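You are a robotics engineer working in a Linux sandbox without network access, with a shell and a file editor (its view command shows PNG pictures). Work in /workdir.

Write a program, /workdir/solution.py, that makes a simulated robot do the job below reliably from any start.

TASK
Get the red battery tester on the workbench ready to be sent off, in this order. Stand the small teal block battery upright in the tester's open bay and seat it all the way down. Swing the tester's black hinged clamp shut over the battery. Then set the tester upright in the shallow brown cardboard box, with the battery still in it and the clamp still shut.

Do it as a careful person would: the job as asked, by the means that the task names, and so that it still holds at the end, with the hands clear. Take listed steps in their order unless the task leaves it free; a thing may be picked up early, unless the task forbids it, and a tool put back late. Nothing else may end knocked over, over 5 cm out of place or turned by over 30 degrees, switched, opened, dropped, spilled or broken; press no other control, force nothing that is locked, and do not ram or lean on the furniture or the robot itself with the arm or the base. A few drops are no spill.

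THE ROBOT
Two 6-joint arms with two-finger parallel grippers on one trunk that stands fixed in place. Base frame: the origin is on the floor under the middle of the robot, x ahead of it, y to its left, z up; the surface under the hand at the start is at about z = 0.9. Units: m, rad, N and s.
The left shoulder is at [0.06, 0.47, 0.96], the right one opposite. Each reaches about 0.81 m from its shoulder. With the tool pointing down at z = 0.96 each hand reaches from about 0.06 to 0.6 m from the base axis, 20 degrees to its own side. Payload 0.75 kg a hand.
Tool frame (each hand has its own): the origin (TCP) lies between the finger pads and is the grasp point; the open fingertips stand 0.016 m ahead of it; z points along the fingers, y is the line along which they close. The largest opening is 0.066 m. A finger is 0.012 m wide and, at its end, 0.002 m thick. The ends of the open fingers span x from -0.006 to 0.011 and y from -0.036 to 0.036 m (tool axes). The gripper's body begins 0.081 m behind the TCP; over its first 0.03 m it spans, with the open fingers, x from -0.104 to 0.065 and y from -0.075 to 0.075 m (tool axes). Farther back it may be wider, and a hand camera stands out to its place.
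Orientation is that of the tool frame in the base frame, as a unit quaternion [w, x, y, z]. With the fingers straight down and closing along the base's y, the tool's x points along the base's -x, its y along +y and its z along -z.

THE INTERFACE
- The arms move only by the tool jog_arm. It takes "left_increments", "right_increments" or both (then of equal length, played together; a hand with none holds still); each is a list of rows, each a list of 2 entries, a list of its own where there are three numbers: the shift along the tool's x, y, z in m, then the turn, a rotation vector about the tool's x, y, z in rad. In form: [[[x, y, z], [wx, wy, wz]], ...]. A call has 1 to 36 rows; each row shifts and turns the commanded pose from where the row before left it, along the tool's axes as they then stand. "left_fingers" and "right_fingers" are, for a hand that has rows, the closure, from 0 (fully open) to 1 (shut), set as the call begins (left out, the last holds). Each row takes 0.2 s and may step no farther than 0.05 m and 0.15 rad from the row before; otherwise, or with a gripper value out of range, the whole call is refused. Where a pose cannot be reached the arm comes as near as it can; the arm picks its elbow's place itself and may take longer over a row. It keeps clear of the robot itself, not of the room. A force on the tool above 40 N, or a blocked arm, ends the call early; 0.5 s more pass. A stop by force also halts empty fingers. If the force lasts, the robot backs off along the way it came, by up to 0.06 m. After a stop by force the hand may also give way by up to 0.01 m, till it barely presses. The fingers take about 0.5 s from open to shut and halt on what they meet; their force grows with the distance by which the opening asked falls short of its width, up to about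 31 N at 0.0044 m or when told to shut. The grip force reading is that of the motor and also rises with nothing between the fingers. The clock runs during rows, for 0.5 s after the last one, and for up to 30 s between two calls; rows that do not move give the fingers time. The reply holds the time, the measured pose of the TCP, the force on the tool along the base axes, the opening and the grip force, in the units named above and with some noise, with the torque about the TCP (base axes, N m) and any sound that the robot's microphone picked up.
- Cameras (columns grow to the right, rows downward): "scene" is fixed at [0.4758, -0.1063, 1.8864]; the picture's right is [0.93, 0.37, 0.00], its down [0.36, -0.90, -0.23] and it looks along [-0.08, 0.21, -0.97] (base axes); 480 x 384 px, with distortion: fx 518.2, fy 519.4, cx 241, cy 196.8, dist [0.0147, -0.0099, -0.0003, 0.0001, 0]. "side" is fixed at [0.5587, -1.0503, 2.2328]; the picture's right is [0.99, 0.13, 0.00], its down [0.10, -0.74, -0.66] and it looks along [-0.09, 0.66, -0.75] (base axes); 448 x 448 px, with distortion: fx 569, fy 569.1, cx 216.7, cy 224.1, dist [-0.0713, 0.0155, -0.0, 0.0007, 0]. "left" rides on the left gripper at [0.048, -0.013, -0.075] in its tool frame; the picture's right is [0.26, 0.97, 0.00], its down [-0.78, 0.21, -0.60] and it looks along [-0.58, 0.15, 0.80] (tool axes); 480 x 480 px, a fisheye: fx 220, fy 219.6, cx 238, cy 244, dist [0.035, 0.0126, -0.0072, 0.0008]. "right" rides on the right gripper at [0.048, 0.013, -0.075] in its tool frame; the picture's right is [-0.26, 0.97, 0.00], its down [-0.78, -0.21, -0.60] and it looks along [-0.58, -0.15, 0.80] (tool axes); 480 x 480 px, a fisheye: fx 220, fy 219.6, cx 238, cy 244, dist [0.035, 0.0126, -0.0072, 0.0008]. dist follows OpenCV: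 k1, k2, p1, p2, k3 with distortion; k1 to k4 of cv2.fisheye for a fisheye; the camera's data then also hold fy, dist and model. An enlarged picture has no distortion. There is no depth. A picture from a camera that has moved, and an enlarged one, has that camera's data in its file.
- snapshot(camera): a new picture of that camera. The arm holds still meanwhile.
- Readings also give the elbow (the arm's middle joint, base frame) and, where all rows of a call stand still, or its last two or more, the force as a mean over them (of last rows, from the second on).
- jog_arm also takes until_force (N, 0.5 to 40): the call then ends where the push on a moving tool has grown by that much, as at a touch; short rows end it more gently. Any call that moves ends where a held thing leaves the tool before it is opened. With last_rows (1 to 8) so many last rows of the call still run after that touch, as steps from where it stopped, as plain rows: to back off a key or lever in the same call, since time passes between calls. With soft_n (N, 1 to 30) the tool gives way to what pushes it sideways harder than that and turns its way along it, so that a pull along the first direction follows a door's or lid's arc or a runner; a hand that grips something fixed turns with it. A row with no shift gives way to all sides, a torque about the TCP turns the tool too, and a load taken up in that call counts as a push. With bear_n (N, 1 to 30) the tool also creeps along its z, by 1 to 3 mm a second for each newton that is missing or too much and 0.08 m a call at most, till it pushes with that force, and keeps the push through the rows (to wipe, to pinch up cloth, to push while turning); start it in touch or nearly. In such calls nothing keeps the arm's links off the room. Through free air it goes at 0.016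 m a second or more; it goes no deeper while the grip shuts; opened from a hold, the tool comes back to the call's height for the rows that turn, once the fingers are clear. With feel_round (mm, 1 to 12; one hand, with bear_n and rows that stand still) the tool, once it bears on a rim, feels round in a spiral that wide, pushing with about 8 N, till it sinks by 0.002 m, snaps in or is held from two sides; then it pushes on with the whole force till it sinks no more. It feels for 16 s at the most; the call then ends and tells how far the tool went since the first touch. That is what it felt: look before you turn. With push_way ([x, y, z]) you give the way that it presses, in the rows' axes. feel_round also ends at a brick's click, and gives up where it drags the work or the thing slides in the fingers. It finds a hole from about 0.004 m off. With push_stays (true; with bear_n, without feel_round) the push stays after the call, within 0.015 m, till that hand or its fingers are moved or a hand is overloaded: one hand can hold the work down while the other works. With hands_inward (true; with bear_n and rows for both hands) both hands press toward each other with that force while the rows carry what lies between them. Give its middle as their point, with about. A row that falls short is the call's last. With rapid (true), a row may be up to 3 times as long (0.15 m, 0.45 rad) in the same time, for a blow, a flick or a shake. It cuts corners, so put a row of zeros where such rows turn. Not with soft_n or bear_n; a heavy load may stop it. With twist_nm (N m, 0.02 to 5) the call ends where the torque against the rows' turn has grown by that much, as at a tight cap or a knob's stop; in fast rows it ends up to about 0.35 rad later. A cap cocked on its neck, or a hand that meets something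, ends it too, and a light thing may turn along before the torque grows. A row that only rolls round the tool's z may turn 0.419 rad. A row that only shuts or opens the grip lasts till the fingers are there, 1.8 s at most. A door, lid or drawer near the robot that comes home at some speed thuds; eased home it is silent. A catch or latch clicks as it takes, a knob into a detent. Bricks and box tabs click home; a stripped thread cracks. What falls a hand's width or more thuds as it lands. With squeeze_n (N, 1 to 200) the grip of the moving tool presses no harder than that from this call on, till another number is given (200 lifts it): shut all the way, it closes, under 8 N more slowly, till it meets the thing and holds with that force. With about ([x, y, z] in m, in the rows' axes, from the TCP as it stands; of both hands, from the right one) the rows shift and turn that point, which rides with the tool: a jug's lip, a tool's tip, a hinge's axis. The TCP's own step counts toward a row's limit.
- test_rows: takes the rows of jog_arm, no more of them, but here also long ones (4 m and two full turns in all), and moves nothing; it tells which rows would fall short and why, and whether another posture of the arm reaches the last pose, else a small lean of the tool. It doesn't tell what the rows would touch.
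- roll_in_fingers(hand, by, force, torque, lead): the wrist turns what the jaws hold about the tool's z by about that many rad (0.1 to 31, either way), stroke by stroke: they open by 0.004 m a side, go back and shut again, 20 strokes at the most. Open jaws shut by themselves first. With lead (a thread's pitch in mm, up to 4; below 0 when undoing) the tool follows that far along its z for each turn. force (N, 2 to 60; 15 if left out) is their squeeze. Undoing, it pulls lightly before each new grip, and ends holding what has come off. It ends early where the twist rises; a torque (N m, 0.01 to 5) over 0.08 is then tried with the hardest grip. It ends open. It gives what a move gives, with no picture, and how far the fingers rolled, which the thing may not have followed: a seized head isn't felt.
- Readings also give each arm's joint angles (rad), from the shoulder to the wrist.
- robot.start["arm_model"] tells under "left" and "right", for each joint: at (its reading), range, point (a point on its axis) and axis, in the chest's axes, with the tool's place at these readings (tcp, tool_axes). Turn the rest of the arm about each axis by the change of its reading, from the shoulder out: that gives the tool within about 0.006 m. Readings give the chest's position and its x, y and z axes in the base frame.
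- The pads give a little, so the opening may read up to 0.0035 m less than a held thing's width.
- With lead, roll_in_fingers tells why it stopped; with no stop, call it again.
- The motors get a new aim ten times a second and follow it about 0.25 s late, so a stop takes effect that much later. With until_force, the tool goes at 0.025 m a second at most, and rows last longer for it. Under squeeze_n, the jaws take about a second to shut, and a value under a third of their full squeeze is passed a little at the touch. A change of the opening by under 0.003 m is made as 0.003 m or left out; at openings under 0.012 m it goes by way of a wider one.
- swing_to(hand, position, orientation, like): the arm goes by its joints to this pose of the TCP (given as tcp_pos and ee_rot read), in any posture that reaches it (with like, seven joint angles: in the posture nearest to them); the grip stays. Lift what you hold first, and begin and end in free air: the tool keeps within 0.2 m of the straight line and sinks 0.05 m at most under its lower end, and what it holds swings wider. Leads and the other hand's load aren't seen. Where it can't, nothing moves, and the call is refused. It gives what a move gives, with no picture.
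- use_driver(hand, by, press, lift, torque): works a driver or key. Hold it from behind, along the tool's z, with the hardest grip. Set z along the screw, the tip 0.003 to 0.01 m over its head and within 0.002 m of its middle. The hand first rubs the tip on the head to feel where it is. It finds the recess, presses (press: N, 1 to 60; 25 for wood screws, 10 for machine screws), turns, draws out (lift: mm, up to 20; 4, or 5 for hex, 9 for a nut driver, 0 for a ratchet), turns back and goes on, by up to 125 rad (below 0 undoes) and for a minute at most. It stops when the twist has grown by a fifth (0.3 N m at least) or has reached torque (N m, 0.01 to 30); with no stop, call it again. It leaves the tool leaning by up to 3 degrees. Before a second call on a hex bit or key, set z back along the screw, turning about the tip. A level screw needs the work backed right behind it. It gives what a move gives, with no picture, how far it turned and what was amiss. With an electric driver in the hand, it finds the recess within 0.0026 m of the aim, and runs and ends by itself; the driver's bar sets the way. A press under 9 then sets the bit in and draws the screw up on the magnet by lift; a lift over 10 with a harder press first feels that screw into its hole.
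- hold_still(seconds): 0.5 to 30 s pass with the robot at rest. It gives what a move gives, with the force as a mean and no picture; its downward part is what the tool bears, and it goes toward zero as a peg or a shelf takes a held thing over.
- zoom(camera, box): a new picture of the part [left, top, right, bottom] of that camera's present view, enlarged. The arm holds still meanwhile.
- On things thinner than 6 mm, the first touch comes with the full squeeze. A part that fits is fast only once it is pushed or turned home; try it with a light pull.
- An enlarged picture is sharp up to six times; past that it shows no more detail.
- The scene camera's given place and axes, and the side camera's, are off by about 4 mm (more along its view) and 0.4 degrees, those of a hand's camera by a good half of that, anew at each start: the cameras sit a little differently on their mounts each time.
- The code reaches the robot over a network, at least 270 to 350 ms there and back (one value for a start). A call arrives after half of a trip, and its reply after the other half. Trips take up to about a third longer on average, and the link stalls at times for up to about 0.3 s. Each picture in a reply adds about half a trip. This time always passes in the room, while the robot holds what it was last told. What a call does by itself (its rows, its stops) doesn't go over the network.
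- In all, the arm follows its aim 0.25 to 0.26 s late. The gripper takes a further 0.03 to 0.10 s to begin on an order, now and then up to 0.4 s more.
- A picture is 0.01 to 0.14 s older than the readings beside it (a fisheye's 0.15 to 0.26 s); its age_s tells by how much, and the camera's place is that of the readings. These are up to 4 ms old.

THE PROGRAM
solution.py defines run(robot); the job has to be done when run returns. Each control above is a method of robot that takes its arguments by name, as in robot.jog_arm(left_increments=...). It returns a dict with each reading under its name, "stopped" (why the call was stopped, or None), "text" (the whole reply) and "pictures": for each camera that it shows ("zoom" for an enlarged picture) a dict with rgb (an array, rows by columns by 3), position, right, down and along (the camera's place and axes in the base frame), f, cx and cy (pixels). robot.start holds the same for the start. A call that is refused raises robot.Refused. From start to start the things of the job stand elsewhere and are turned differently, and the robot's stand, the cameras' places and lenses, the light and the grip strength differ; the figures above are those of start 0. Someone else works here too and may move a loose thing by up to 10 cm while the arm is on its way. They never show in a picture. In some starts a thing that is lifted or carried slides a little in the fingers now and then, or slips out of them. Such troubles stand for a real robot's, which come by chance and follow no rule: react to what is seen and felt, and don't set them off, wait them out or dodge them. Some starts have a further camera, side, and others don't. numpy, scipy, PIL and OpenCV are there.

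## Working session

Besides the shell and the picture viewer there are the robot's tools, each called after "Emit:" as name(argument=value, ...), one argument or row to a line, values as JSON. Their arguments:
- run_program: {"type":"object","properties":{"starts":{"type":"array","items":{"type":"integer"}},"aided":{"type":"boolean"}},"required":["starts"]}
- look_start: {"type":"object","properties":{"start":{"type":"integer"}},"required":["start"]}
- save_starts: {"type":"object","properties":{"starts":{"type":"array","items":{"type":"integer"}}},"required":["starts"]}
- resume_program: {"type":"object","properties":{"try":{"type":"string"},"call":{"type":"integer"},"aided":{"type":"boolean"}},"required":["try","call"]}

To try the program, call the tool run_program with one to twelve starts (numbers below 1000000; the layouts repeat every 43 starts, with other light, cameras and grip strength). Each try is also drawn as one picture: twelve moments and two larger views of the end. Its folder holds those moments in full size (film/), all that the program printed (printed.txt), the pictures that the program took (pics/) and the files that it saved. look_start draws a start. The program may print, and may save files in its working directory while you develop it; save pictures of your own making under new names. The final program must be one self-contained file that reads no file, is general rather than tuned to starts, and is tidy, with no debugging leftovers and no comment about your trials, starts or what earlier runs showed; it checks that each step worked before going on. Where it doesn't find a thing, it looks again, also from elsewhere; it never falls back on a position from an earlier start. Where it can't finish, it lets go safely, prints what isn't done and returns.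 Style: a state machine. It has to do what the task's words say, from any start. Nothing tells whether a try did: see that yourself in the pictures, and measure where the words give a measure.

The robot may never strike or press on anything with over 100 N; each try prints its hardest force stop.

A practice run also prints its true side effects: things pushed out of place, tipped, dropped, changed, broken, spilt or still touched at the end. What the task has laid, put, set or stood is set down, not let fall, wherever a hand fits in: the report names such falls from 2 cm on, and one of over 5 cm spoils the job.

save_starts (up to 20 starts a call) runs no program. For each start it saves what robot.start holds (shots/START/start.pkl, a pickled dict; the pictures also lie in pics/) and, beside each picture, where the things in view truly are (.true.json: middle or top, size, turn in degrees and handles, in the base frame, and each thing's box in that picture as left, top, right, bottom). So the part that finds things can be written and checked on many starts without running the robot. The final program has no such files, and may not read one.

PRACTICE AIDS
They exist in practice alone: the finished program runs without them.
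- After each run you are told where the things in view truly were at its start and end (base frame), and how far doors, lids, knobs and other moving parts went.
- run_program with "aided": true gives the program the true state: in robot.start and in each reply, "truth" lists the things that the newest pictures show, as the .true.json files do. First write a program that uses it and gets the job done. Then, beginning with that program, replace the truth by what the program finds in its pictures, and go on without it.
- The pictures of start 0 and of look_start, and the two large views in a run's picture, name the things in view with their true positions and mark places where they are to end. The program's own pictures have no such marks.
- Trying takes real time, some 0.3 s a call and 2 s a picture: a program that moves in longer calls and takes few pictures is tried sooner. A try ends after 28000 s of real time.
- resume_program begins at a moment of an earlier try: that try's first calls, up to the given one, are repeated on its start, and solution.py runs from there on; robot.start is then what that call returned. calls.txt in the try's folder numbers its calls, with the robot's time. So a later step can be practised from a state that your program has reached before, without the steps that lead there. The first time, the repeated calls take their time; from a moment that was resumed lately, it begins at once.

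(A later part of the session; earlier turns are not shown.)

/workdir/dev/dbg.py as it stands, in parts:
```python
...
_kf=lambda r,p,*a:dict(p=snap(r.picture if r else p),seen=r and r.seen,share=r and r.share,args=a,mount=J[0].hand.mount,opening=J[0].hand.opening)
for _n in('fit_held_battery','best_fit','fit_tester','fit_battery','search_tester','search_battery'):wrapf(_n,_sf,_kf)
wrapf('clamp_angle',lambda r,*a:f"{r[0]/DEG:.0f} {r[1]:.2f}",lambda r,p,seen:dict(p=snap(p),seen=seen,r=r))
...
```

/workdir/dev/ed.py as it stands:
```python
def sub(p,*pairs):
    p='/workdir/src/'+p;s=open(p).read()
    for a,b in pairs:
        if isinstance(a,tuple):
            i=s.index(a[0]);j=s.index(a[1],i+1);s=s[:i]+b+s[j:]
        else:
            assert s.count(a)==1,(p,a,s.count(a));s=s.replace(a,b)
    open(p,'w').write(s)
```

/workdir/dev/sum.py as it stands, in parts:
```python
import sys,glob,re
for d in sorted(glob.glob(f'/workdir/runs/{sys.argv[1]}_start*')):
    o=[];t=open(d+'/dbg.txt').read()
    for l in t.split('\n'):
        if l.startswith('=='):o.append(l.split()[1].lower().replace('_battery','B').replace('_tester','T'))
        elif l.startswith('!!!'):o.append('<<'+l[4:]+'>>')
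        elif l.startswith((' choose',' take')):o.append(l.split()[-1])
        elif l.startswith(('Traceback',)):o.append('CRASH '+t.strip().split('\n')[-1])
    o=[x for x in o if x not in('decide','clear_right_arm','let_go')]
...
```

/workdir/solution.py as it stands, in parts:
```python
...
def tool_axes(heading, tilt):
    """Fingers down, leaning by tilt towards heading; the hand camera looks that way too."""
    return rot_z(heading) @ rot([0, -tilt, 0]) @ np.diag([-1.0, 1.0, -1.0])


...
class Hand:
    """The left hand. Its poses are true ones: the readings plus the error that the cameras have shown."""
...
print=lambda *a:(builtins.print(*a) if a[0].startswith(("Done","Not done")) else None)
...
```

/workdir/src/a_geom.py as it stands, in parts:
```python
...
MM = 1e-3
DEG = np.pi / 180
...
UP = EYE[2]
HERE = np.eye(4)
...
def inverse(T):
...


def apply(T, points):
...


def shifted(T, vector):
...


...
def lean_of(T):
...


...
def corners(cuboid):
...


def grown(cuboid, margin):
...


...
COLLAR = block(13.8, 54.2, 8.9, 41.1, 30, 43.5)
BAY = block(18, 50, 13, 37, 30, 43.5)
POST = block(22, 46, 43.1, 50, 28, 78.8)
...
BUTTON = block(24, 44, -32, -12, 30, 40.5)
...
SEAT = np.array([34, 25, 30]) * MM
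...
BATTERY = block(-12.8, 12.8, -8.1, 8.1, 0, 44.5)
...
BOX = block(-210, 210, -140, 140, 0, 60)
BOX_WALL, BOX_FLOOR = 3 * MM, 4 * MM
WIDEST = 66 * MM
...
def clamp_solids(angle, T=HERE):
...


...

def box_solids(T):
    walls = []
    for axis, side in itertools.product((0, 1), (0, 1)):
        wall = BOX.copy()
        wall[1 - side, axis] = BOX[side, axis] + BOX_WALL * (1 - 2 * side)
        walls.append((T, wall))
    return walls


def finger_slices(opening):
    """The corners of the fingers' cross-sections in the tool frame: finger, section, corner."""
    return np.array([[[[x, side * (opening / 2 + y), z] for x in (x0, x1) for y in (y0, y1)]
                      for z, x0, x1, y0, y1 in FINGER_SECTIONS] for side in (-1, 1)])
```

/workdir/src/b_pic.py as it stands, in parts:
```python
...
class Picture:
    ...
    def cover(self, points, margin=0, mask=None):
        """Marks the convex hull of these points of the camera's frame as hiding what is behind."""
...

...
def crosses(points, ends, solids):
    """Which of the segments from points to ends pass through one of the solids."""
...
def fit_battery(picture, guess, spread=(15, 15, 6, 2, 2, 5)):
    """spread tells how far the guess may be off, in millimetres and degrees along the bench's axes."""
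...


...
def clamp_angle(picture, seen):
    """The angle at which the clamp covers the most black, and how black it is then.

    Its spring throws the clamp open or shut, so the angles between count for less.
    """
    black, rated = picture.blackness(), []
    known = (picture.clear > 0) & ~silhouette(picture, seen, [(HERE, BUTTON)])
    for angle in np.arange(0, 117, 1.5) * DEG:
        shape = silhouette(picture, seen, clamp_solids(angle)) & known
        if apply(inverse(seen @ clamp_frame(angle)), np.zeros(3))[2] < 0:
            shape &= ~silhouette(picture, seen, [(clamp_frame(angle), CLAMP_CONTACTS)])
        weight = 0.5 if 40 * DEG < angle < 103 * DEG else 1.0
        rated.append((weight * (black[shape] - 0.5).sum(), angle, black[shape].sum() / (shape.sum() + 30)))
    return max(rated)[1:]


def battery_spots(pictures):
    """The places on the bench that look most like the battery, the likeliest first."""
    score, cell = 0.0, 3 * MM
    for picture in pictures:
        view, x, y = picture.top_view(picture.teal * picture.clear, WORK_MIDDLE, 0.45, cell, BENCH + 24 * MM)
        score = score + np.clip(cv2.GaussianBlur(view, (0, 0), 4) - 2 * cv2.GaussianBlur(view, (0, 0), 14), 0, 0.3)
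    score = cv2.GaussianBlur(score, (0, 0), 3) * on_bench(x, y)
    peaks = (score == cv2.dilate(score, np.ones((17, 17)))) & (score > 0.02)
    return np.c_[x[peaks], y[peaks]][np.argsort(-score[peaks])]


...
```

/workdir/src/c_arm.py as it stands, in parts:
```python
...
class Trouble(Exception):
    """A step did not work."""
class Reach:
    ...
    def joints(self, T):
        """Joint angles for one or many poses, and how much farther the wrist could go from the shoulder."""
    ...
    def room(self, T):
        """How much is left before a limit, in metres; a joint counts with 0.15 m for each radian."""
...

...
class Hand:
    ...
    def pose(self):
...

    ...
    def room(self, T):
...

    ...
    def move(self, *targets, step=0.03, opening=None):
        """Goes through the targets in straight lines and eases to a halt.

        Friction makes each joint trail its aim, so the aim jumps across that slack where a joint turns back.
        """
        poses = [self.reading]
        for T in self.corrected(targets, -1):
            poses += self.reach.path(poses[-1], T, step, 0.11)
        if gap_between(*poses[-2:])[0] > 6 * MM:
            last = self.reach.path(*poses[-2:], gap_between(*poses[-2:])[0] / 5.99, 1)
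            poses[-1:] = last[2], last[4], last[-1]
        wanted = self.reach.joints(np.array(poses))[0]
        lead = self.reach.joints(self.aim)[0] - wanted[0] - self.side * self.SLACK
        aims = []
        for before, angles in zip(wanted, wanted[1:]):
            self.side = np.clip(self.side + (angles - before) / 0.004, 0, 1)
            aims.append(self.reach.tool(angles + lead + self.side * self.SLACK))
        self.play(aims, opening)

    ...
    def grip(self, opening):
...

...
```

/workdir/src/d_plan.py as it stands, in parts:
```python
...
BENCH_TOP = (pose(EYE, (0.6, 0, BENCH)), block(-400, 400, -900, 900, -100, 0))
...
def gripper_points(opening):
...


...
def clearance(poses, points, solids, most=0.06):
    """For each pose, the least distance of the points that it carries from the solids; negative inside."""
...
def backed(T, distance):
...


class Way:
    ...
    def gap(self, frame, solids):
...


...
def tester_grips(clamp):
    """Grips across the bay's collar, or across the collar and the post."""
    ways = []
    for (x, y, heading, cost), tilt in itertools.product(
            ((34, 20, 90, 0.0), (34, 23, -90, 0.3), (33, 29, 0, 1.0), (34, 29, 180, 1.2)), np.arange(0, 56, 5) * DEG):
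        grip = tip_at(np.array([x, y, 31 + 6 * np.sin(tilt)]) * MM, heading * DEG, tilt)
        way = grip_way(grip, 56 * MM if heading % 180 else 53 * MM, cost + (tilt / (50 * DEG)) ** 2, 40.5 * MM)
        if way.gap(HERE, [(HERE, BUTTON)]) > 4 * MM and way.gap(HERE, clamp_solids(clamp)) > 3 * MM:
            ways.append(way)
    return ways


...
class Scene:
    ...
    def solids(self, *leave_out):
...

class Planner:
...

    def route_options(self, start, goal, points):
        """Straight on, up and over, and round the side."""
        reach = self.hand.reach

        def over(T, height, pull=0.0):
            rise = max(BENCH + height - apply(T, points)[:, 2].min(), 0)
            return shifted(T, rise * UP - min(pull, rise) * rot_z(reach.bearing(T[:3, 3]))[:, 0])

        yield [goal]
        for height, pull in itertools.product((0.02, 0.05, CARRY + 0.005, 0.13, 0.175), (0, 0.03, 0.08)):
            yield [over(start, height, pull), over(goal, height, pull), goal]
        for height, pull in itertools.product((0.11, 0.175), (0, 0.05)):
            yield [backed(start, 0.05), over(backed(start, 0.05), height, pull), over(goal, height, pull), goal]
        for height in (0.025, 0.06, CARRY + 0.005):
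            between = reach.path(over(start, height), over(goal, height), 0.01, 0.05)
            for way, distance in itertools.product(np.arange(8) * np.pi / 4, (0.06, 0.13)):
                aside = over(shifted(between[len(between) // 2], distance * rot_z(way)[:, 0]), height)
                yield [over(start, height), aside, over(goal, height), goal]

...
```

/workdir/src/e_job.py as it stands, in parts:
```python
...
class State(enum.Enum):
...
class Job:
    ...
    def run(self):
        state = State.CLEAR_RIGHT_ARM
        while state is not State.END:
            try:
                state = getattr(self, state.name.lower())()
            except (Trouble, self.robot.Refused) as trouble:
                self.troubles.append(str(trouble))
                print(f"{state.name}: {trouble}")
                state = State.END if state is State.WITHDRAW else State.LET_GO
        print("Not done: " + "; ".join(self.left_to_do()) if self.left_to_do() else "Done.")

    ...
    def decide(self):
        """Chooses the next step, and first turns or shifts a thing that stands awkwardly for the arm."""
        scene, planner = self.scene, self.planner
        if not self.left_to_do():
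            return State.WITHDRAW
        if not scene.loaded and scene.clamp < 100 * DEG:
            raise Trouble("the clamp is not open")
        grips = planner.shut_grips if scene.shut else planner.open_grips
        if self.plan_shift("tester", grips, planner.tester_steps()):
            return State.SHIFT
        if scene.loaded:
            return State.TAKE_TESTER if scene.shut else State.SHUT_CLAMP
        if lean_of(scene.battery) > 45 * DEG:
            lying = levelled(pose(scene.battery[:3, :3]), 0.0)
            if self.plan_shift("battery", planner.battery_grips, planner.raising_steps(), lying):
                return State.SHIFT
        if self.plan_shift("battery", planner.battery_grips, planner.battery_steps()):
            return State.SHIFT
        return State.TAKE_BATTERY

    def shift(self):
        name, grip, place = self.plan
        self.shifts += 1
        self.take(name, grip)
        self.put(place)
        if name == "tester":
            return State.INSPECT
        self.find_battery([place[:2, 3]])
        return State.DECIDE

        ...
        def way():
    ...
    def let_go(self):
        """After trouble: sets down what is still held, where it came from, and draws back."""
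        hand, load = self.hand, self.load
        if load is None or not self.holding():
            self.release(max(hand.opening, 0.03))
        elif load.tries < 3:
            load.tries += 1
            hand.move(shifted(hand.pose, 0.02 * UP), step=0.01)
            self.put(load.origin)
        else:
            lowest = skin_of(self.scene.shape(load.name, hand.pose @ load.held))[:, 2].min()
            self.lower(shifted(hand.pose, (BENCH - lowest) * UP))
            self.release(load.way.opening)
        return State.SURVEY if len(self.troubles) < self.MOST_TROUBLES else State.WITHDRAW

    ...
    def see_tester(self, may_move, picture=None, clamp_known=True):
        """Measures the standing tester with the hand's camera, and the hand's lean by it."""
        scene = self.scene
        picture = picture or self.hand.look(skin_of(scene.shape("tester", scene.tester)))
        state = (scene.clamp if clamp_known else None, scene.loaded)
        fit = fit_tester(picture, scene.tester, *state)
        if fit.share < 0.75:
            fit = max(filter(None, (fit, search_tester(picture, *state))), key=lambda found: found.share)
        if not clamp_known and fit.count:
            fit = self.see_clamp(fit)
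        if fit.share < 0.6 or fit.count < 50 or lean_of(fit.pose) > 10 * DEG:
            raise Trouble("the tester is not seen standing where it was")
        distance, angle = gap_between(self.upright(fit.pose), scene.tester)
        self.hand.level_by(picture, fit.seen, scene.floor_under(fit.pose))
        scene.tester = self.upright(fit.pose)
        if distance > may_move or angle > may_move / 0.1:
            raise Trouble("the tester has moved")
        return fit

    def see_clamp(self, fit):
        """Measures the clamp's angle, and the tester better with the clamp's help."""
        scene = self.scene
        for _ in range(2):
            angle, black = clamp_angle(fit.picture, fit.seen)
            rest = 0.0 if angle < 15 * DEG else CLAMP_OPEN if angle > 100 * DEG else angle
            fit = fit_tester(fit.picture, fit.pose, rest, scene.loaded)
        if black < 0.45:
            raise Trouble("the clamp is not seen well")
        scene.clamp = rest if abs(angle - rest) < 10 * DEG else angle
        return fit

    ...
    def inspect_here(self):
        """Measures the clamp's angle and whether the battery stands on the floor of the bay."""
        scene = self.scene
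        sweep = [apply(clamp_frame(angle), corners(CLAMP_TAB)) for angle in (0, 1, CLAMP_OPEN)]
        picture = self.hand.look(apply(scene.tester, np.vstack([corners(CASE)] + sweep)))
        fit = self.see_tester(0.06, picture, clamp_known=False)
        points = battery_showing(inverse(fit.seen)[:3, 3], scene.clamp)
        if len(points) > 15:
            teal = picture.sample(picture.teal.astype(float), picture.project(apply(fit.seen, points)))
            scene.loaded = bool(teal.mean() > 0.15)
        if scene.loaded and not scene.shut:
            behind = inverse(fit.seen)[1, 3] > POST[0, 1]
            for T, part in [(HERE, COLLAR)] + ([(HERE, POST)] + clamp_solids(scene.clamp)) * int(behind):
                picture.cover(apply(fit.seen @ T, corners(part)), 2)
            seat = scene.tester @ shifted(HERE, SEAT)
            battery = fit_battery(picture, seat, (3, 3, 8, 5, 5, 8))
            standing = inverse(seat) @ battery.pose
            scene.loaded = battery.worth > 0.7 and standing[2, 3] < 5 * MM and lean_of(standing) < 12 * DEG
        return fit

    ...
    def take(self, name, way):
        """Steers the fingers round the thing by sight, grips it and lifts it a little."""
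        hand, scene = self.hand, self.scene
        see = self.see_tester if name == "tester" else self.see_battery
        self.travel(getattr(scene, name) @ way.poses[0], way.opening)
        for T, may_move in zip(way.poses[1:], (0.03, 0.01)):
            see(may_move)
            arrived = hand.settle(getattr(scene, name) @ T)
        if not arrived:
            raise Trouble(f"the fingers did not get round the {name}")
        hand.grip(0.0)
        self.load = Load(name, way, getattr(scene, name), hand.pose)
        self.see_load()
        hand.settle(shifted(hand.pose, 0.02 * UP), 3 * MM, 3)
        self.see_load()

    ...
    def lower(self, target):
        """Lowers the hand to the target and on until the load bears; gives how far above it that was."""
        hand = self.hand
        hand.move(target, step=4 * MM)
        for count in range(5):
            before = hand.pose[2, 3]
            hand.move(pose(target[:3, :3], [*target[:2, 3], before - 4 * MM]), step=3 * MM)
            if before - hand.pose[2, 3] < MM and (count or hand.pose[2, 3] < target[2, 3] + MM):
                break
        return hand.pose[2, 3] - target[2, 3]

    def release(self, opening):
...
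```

View /workdir/pics/a.png

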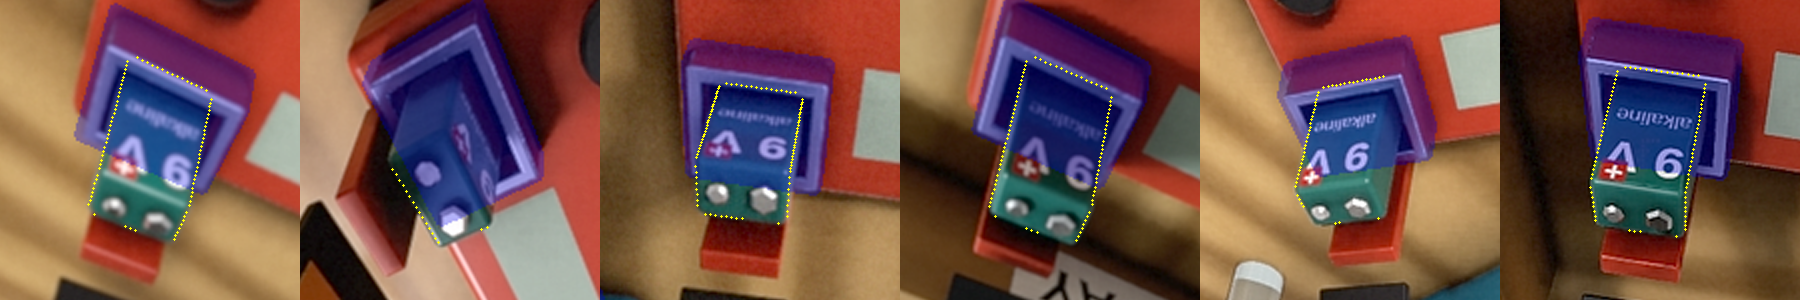

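```bash
cd /workdir/dev && python3 - <<'E'
from ed import sub
sub('a_geom.py',(('def box_solids','def finger_slices'),'''def walls(outer, inner):
    """The four walls between two cuboids."""
    found = []
    for axis, side in itertools.product((0, 1), (0, 1)):
        found.append(outer.copy())
        found[-1][1 - side, axis] = inner[side, axis]
    return found


def box_solids(T):
    return [(T, wall) for wall in walls(BOX, grown(BOX, -BOX_WALL))]


'''))
sub('b_pic.py',('weight = 0.5 if 40 * DEG < angle < 103 * DEG else 1.0','weight = 0.5 if 40 * DEG < angle < 90 * DEG else 1.0'),
('''def battery_spots(''','''def battery_is_seated(picture, seen, clamp):
    """Whether the battery stands upright on the floor of the bay of the tester that is seen in this pose."""
    seat = shifted(HERE, SEAT)
    for solid in [(HERE, part) for part in walls(COLLAR, BAY) + [POST]] + clamp_solids(clamp):
        if crosses(apply(seat, corners(BATTERY)), inverse(seen)[:3, 3], [solid]).any():
            picture.cover(apply(seen @ solid[0], corners(solid[1])), 1)
    fit = fit_battery(picture, picture.place @ seen @ seat, (3, 3, 6, 5, 5, 8))
    standing = inverse(seen @ seat) @ fit.seen
    return bool(fit.worth > 0.7 and np.linalg.norm(standing[:3, 3]) < 8 * MM and lean_of(standing) < 12 * DEG)


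def battery_spots('''))
sub('c_arm.py',('''        wanted = self.reach.joints(np.array(poses))[0]
''','''        wanted, stretch = self.reach.joints(np.array(poses))
        if stretch.min() < min(3 * MM, stretch[0] - MM):
            raise Trouble("the pose is out of the arm's reach")
'''))
sub('d_plan.py',('31 + 6 * np.sin(tilt)','34 + 6 * np.sin(tilt)'),
('''        if way.gap(HERE, [(HERE, BUTTON)]) > 4 * MM and way.gap(HERE, clamp_solids(clamp)) > 3 * MM:
''','''        gap = way.gap(HERE, clamp_solids(clamp))
        way.cost += max(8 * MM - gap, 0) / (3 * MM)
        if way.gap(HERE, [(HERE, BUTTON)]) > 4 * MM and gap > 3 * MM:
'''),
('''    def route_options(''','''    def retreat(self):
        """A pose a little back and up from the hand's, as far as the arm reaches."""
        start = self.hand.pose
        ends = np.array([shifted(backed(start, back), rise * UP) for back, rise in
                         ((0.05, 0.01), (0.035, 0.02), (0.035, 0.005), (0.02, 0.02), (0.0, 0.03), (0.0, 0.0))])
        return ends[np.argmax(np.minimum(self.hand.room(ends), 8 * MM))]

    def route_options('''))
sub('e_job.py',
(('            behind = inverse(fit.seen)','        return fit\n\n    def find_others'),'''            scene.loaded = battery_is_seated(picture, fit.seen, scene.clamp)
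'''),
('''                state = State.END if state is State.WITHDRAW else State.LET_GO
''','''                hopeless = state is State.WITHDRAW or len(self.troubles) > self.MOST_TROUBLES + 4
                state = State.END if hopeless else State.LET_GO
'''),
('scene.clamp < 100 * DEG','scene.clamp < 85 * DEG'),
('CLAMP_OPEN if angle > 100 * DEG else angle','CLAMP_OPEN if angle > 108 * DEG else angle'),
('''            self.release(max(hand.opening, 0.03))
''','''            self.release(max(hand.opening, load.way.opening if load else 0.03))
'''),
('''        hand = self.hand
        self.load = None
        hand.grip(opening)
        hand.move(shifted(backed(hand.pose, 0.05), 0.01 * UP), step=0.01)
''','''        hand = self.hand
        self.load = None
        hand.grip(opening)
        if clearance(hand.pose, gripper_points(WIDEST), self.scene.solids() + [BENCH_TOP])[0] < 0.03:
            hand.move(self.planner.retreat(), step=0.01)
'''),
('''        hand.grip(0.0)
''','''        if name == "tester":
            hand.move(shifted(hand.pose, -4 * MM * UP), step=3 * MM)
        hand.grip(0.0)
'''),
)
E
sed -i "s/'search_tester','search_battery'):wrapf(_n,_sf,_kf)/'search_tester','search_battery'):wrapf(_n,_sf,_kf)/" dbg.py; cd ..; ./mk.sh
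```

```text
built
```

Emit:
run_program(
  starts=[1],
  aided=true,
)

```text
start 1: the program ran to its end; ended at 347 s after 184 calls; force stops 1, the hardest at 40 N; side effects: none; picture: runs/016_start1/film.png
truly, at the start (base frame, m): block battery middle [0.455, 0.323, 0.924], turned -139.0 degrees; battery tester bay top [0.61, 0.199, 0.93], turned -54.0 degrees; battery tester contact clamp middle [0.586, 0.232, 1.016], turned to 115.0 degrees (shut 0.0, open 115.0); battery tester middle [0.597, 0.159, 0.939], turned 36.0 degrees; ornament box top [0.58, -0.096, 0.904], turned -177.0 degrees; empty can middle [0.4, -0.5, 0.961], turned -90.0 degrees; pool water tester read button middle [0.537, 0.4, 0.943], slid to -0.0 (shut 0.0, open 0.004); battery tester test button middle [0.637, 0.161, 0.938], slid to -0.0 (shut 0.0, open 0.004); pool water tester light cap middle [0.637, 0.4, 0.973], turned to -0.0 degrees (shut 0.0, open 110.0); pool water tester middle [0.6, 0.4, 0.922], turned -90.0 degrees
truly, at the end (base frame, m): block battery middle [0.455, 0.323, 0.924], turned -139.0 degrees; battery tester bay top [0.687, 0.174, 0.93], turned -84.0 degrees; battery tester contact clamp middle [0.688, 0.169, 0.983], turned to -0.0 degrees (shut 0.0, open 115.0); battery tester middle [0.656, 0.145, 0.939], turned 6.0 degrees; ornament box top [0.58, -0.096, 0.904], turned -177.0 degrees; empty can middle [0.4, -0.5, 0.961], turned -90.0 degrees; pool water tester read button middle [0.537, 0.4, 0.943], slid to -0.0 (shut 0.0, open 0.004); pool water tester light cap middle [0.637, 0.4, 0.973], turned to -0.0 degrees (shut 0.0, open 110.0); pool water tester middle [0.6, 0.4, 0.922], turned -90.0 degrees; test vial middle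 [0.68, 0.28, 0.931], turned -180.0 degrees
truly, parts that move: battery tester contact clamp turns from 0 (shut) to 115 (open) degrees: 115 at the start, -0 to 115 on the way, -0 at the end; pool water tester read button slides from 0 (shut) to 4 (open) mm: -0 at the start, -0 to -0 on the way, -0 at the end; battery tester test button slides from 0 (shut) to 4 (open) mm: -0 at the start, -0 to -0 on the way, -0 at the end; pool water tester light cap turns from 0 (shut) to 110 (open) degrees: -0 at the start, -0 to -0 on the way, -0 at the end; battery drawer slides from 0 (shut) to 400 (open) mm: 0 at the start, 0 to 0 on the way, 0 at the end
Not done: seating the battery in the bay; setting the tester in the box
```

```bash
cd /workdir && python3 dev/sum.py 016 600; grep -v "search_box\|find_obs" runs/016_start1/dbg.txt | cut -c1-160 | sed -n 18,62p
```

```text
016_start1 survey shift h-0t50 <<the arm stopped short (stopped in row 6 (left hand): the held thing left the tool; the commanded pose is now the measured one)>> survey <<the clamp is not open>> survey <<the clamp is not open>> survey <<the clamp is not open>> survey <<the clamp is not open>> <<the arm stopped short (stopped in row 8 (left hand): the force on the tool passed its limit at 40 N (the readings are from after the stop); the commanded pose is now the measured one)>> survey <<the clamp is not open>> survey <<the box was not found>> survey <<the clamp is not open>> survey <<the clamp is not open
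   .13 t25 n18 p[592 408 142] e[1 -2 -2] q[9 -15] op66/0 t[597 159 39]36/0 a[455 323 24]-139/0 cl115  
== DECIDE T(585,149,0.0 y37 l0.0) B(443,322,0.0 y-136 l0.0) cl115 loadedFalse skew[1.4 5.2 -1.2] off[-7 -0 0]
== SHIFT T(585,149,0.0 y37 l0.0) B(443,322,0.0 y-136 l0.0) cl115 loadedFalse skew[1.4 5.2 -1.2] off[-7 -0 0]
 take tester h-0t50
   .15 t32 n18 p[553 162 85] e[-2 -1 1] q[-6 9] op53/0 t[597 159 39]36/0 a[455 323 24]-139/0 cl115  
   fit_tester #16 0.73 0.73 305 (585,145,-3.3 y35 l0.5)
   search_tester #16 0.73 0.73 305 (585,145,-3.3 y35 l0.5)
   .17 t36 n6 p[574 174 63] e[1 1 -2] q[2 -15] op53/0 t[597 159 39]36/0 a[455 323 24]-139/0 cl115  
   fit_tester #18 0.72 0.72 262 (585,147,0.7 y35 l0.2)
   search_tester #18 0.19 0.19 68 (708,376,-5.5 y-6 l3.1)
   .19 t39 n4 p[585 184 50] e[-2 1 -1] q[-2 -9] op53/0 t[597 159 39]36/0 a[455 323 24]-139/0 cl115  
   .20 t40 n1 p[588 182 54] e[2 -1 3] q[-1 1] op53/0 t[597 159 39]36/0 a[455 323 24]-139/0 cl115  
   .21 t41 n1 p[587 184 50] e[1 1 -1] q[5 -12] op53/0 t[597 159 39]36/0 a[455 323 24]-139/0 cl115  
   .22 t42 n2 p[588 185 49] e[1 1 4] q[-4 -14] op53/0 t[597 159 39]36/0 a[455 323 24]-139/0 cl115  
   .23 t44 n4 p[588 185 49] e[1 1 4] q[-3 -14] op41/23 t[597 159 39]36/0 a[455 323 24]-139/0 cl115  
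   best_fit #24 0.65 0.65 133 (584,146,-0.5 y35 l0.2)
   tip in load [36.0 29.3 37.6] turn [0 1 -0]
   .25 t46 n5 p[587 184 59] e[-2 -1 -10] q[45 6] op41/23 t[595 158 48]36/2 a[455 323 24]-139/0 cl115  
   .26 t48 n2 p[588 184 64] e[-1 -1 -6] q[54 5] op41/23 t[597 158 53]36/1 a[455 323 24]-139/0 cl115  
   best_fit #27 0.61 0.61 112 (583,146,13.6 y35 l0.7)
   tip in load [35.9 29.3 37.6] turn [0 1 -0]
 put (525,179,0.0 y-60 l0.0)
   .28 t50 n3 p[588 185 76] e[1 0 0] q[54 6] op41/23 t[597 158 65]36/1 a[455 323 24]-139/0 cl115  
   .29 t52 n10 p[662 181 83] e[-43 3 7] q[-67 129] op7/23 t[656 145 39]5/0 a[455 323 24]-139/0 cl60 stopped in row 6 (left hand): the held thing left the tool; 
!!! the arm stopped short (stopped in row 6 (left hand): the held thing left the tool; the commanded pose is now the measured one)
== LET_GO T(585,147,0.0 y35 l0.0) B(443,322,0.0 y-136 l0.0) cl115 loadedFalse skew[1.7 5.3 -1.2] off[-7 -0 3]
   .30 t54 n4 p[659 180 82] e[-46 2 7] q[-1 2] op53/0 t[656 145 39]6/0 a[455 323 24]-139/0 cl19  
   .31 t57 n8 p[617 176 129] e[-3 -1 5] q[22 -8] op53/0 t[656 145 39]6/0 a[455 323 24]-139/0 cl-0  ['heard: click']
== SURVEY T(585,147,0.0 y35 l0.0) B(443,322,0.0 y-136 l0.0) cl115 loadedFalse skew[1.7 5.3 -1.2] off[-7 -0 3]
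   .32 t60 n13 p[364 259 291] e[-2 -2 11] q[20 -22] op66/0 t[656 145 39]6/0 a[455 323 24]-139/0 cl-0  
   search_tester #33 0.69 0.69 287 (644,136,0.2 y6 l0.1)
   search_tester #34 0.30 0.30 141 (643,250,-0.3 y90 l0.3)
   search_tester #35 0.76 0.76 281 (655,156,-8.5 y8 l2.3)
   .36 t67 n11 p[595 202 185] e[2 8 -4] q[-21 -4] op66/0 t[656 145 39]6/0 a[455 323 24]-139/0 cl-0  
   fit_tester #37 0.18 0.18 70 (648,163,-1.2 y8 l10.4)
   search_tester #37 0.89 0.89 349 (642,139,5.9 y7 l1.6)
   clamp_angle 0 0.84
   fit_tester #37 0.88 0.88 386 (642,139,5.7 y7 l1.6)
   clamp_angle 2 0.83
   fit_tester #37 0.88 0.88 386 (642,139,5.7 y7 l1.6)
   .39 t73 n13 p[327 19 248] e[-4 -6 -10] q[-1 -3] op66/0 t[656 145 39]6/0 a[455 323 24]-139/0 cl-0  
   .41 t78 n14 p[450 322 167] e[-1 5 10] q[-35 12] op66/0 t[656 145 39]6/0 a[455 323 24]-139/0 cl-0  
   search_battery #42 0.91 0.62 57 (445,325,0.4 y44 l2.4)
   marked_way_round (445,325,0.4 y-136 l2.4) 0.76
   .44 t85 n22 p[585 461 125] e[2 6 -6] q[12 -6] op66/0 t[656 145 39]6/0 a[455 323 24]-139/0 cl-0  
```

```bash
cd /workdir && cat src/[a-c]_*.py > solution.py && cat >> solution.py <<'E'
def run(robot):
    np.set_printoptions(precision=1,suppress=True)
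    H=Hand(robot)
    P=[pose(tool_axes(h,t),p) for h,t,p in ((-.3,.2,(.32,.2,1.18)),(0.5,.5,(.5,.3,1.12)),(-1,.4,(.36,0,1.15)))]
    def tour(n):
        o=n
        for T in P:
            H.move(T);o+=f" e{(H.pose-T)[:3,3]*1e3} q{(H.reach.joints(H.reading)[0]-H.reach.joints(H.aim)[0])*1e3}"
        print(o)
    tour('base')
    r=robot.jog_arm(left_increments=[[[0,0,0],[.04,0.03,0.05]]]);H.reply=r
    tour('off')
    a=H.reading;q=Rotation.from_matrix(a[:3,:3]).as_quat()
    r=robot.swing_to(hand='left',position=a[:3,3].tolist(),orientation=[q[3],*q[:3]],like=list(H.reply['left_joint angles']))
    print(r['clock']-H.reply['clock'],r['text'][:0]);H.reply=r;H.aim=a;print((H.reading-a)[:3,3]*1e3)
    tour('sync')
E
```

```text
(no output)
```

Emit:
run_program(
  starts=[1],
  aided=true,
)

```text
start 1: the program crashed; ended at 5 s after 2 calls; force stops 0; side effects: none; picture: runs/017_start1/film.png
truly, at the start (base frame, m): block battery middle [0.455, 0.323, 0.924], turned -139.0 degrees; battery tester bay top [0.61, 0.199, 0.93], turned -54.0 degrees; battery tester contact clamp middle [0.586, 0.232, 1.016], turned to 115.0 degrees (shut 0.0, open 115.0); battery tester middle [0.597, 0.159, 0.939], turned 36.0 degrees; ornament box top [0.58, -0.096, 0.904], turned -177.0 degrees; empty can middle [0.4, -0.5, 0.961], turned -90.0 degrees; pool water tester read button middle [0.537, 0.4, 0.943], slid to -0.0 (shut 0.0, open 0.004); battery tester test button middle [0.637, 0.161, 0.938], slid to -0.0 (shut 0.0, open 0.004); pool water tester light cap middle [0.637, 0.4, 0.973], turned to -0.0 degrees (shut 0.0, open 110.0); pool water tester middle [0.6, 0.4, 0.922], turned -90.0 degrees
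truly, at the end (base frame, m): block battery middle [0.455, 0.323, 0.924], turned -139.0 degrees; battery tester bay top [0.61, 0.199, 0.93], turned -54.0 degrees; battery tester contact clamp middle [0.586, 0.232, 1.016], turned to 115.0 degrees (shut 0.0, open 115.0); battery tester middle [0.597, 0.159, 0.939], turned 36.0 degrees; ornament box top [0.58, -0.096, 0.904], turned -177.0 degrees; pool water tester read button middle [0.537, 0.4, 0.943], slid to -0.0 (shut 0.0, open 0.004); pool water tester light cap middle [0.637, 0.4, 0.973], turned to -0.0 degrees (shut 0.0, open 110.0); empty can middle [0.4, -0.5, 0.961], turned -90.0 degrees; pool water tester middle [0.6, 0.4, 0.922], turned -90.0 degrees; test vial middle [0.68, 0.28, 0.931], turned -180.0 degrees; battery tester test button middle [0.637, 0.161, 0.938], slid to -0.0 (shut 0.0, open 0.004); battery drawer middle [0.497, 0.3, 0.742], slid to 0.0 (shut 0.0, open 0.4)
truly, parts that move: battery tester contact clamp turns from 0 (shut) to 115 (open) degrees: 115 at the start, 115 to 115 on the way, 115 at the end; pool water tester read button slides from 0 (shut) to 4 (open) mm: -0 at the start, -0 to -0 on the way, -0 at the end; battery tester test button slides from 0 (shut) to 4 (open) mm: -0 at the start, -0 to -0 on the way, -0 at the end; pool water tester light cap turns from 0 (shut) to 110 (open) degrees: -0 at the start, -0 to -0 on the way, -0 at the end; battery drawer slides from 0 (shut) to 400 (open) mm: 0 at the start, 0 to 0 on the way, 0 at the end
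Traceback (most recent call last):
  File "solution.py", line 894, in run
    tour('base')
    ~~~~^^^^^^^^
  File "solution.py", line 892, in tour
    H.move(T);o+=f" e{(H.pose-T)[:3,3]*1e3} q{(H.reach.joints(H.reading)[0]-H.reach.joints(H.aim)[0])*1e3}"
    ~~~~~~^^^
  File "solution.py", line 843, in move
    raise Trouble("the pose is out of the arm's reach")
<run_path>.Trouble: the pose is out of the arm's reach
```

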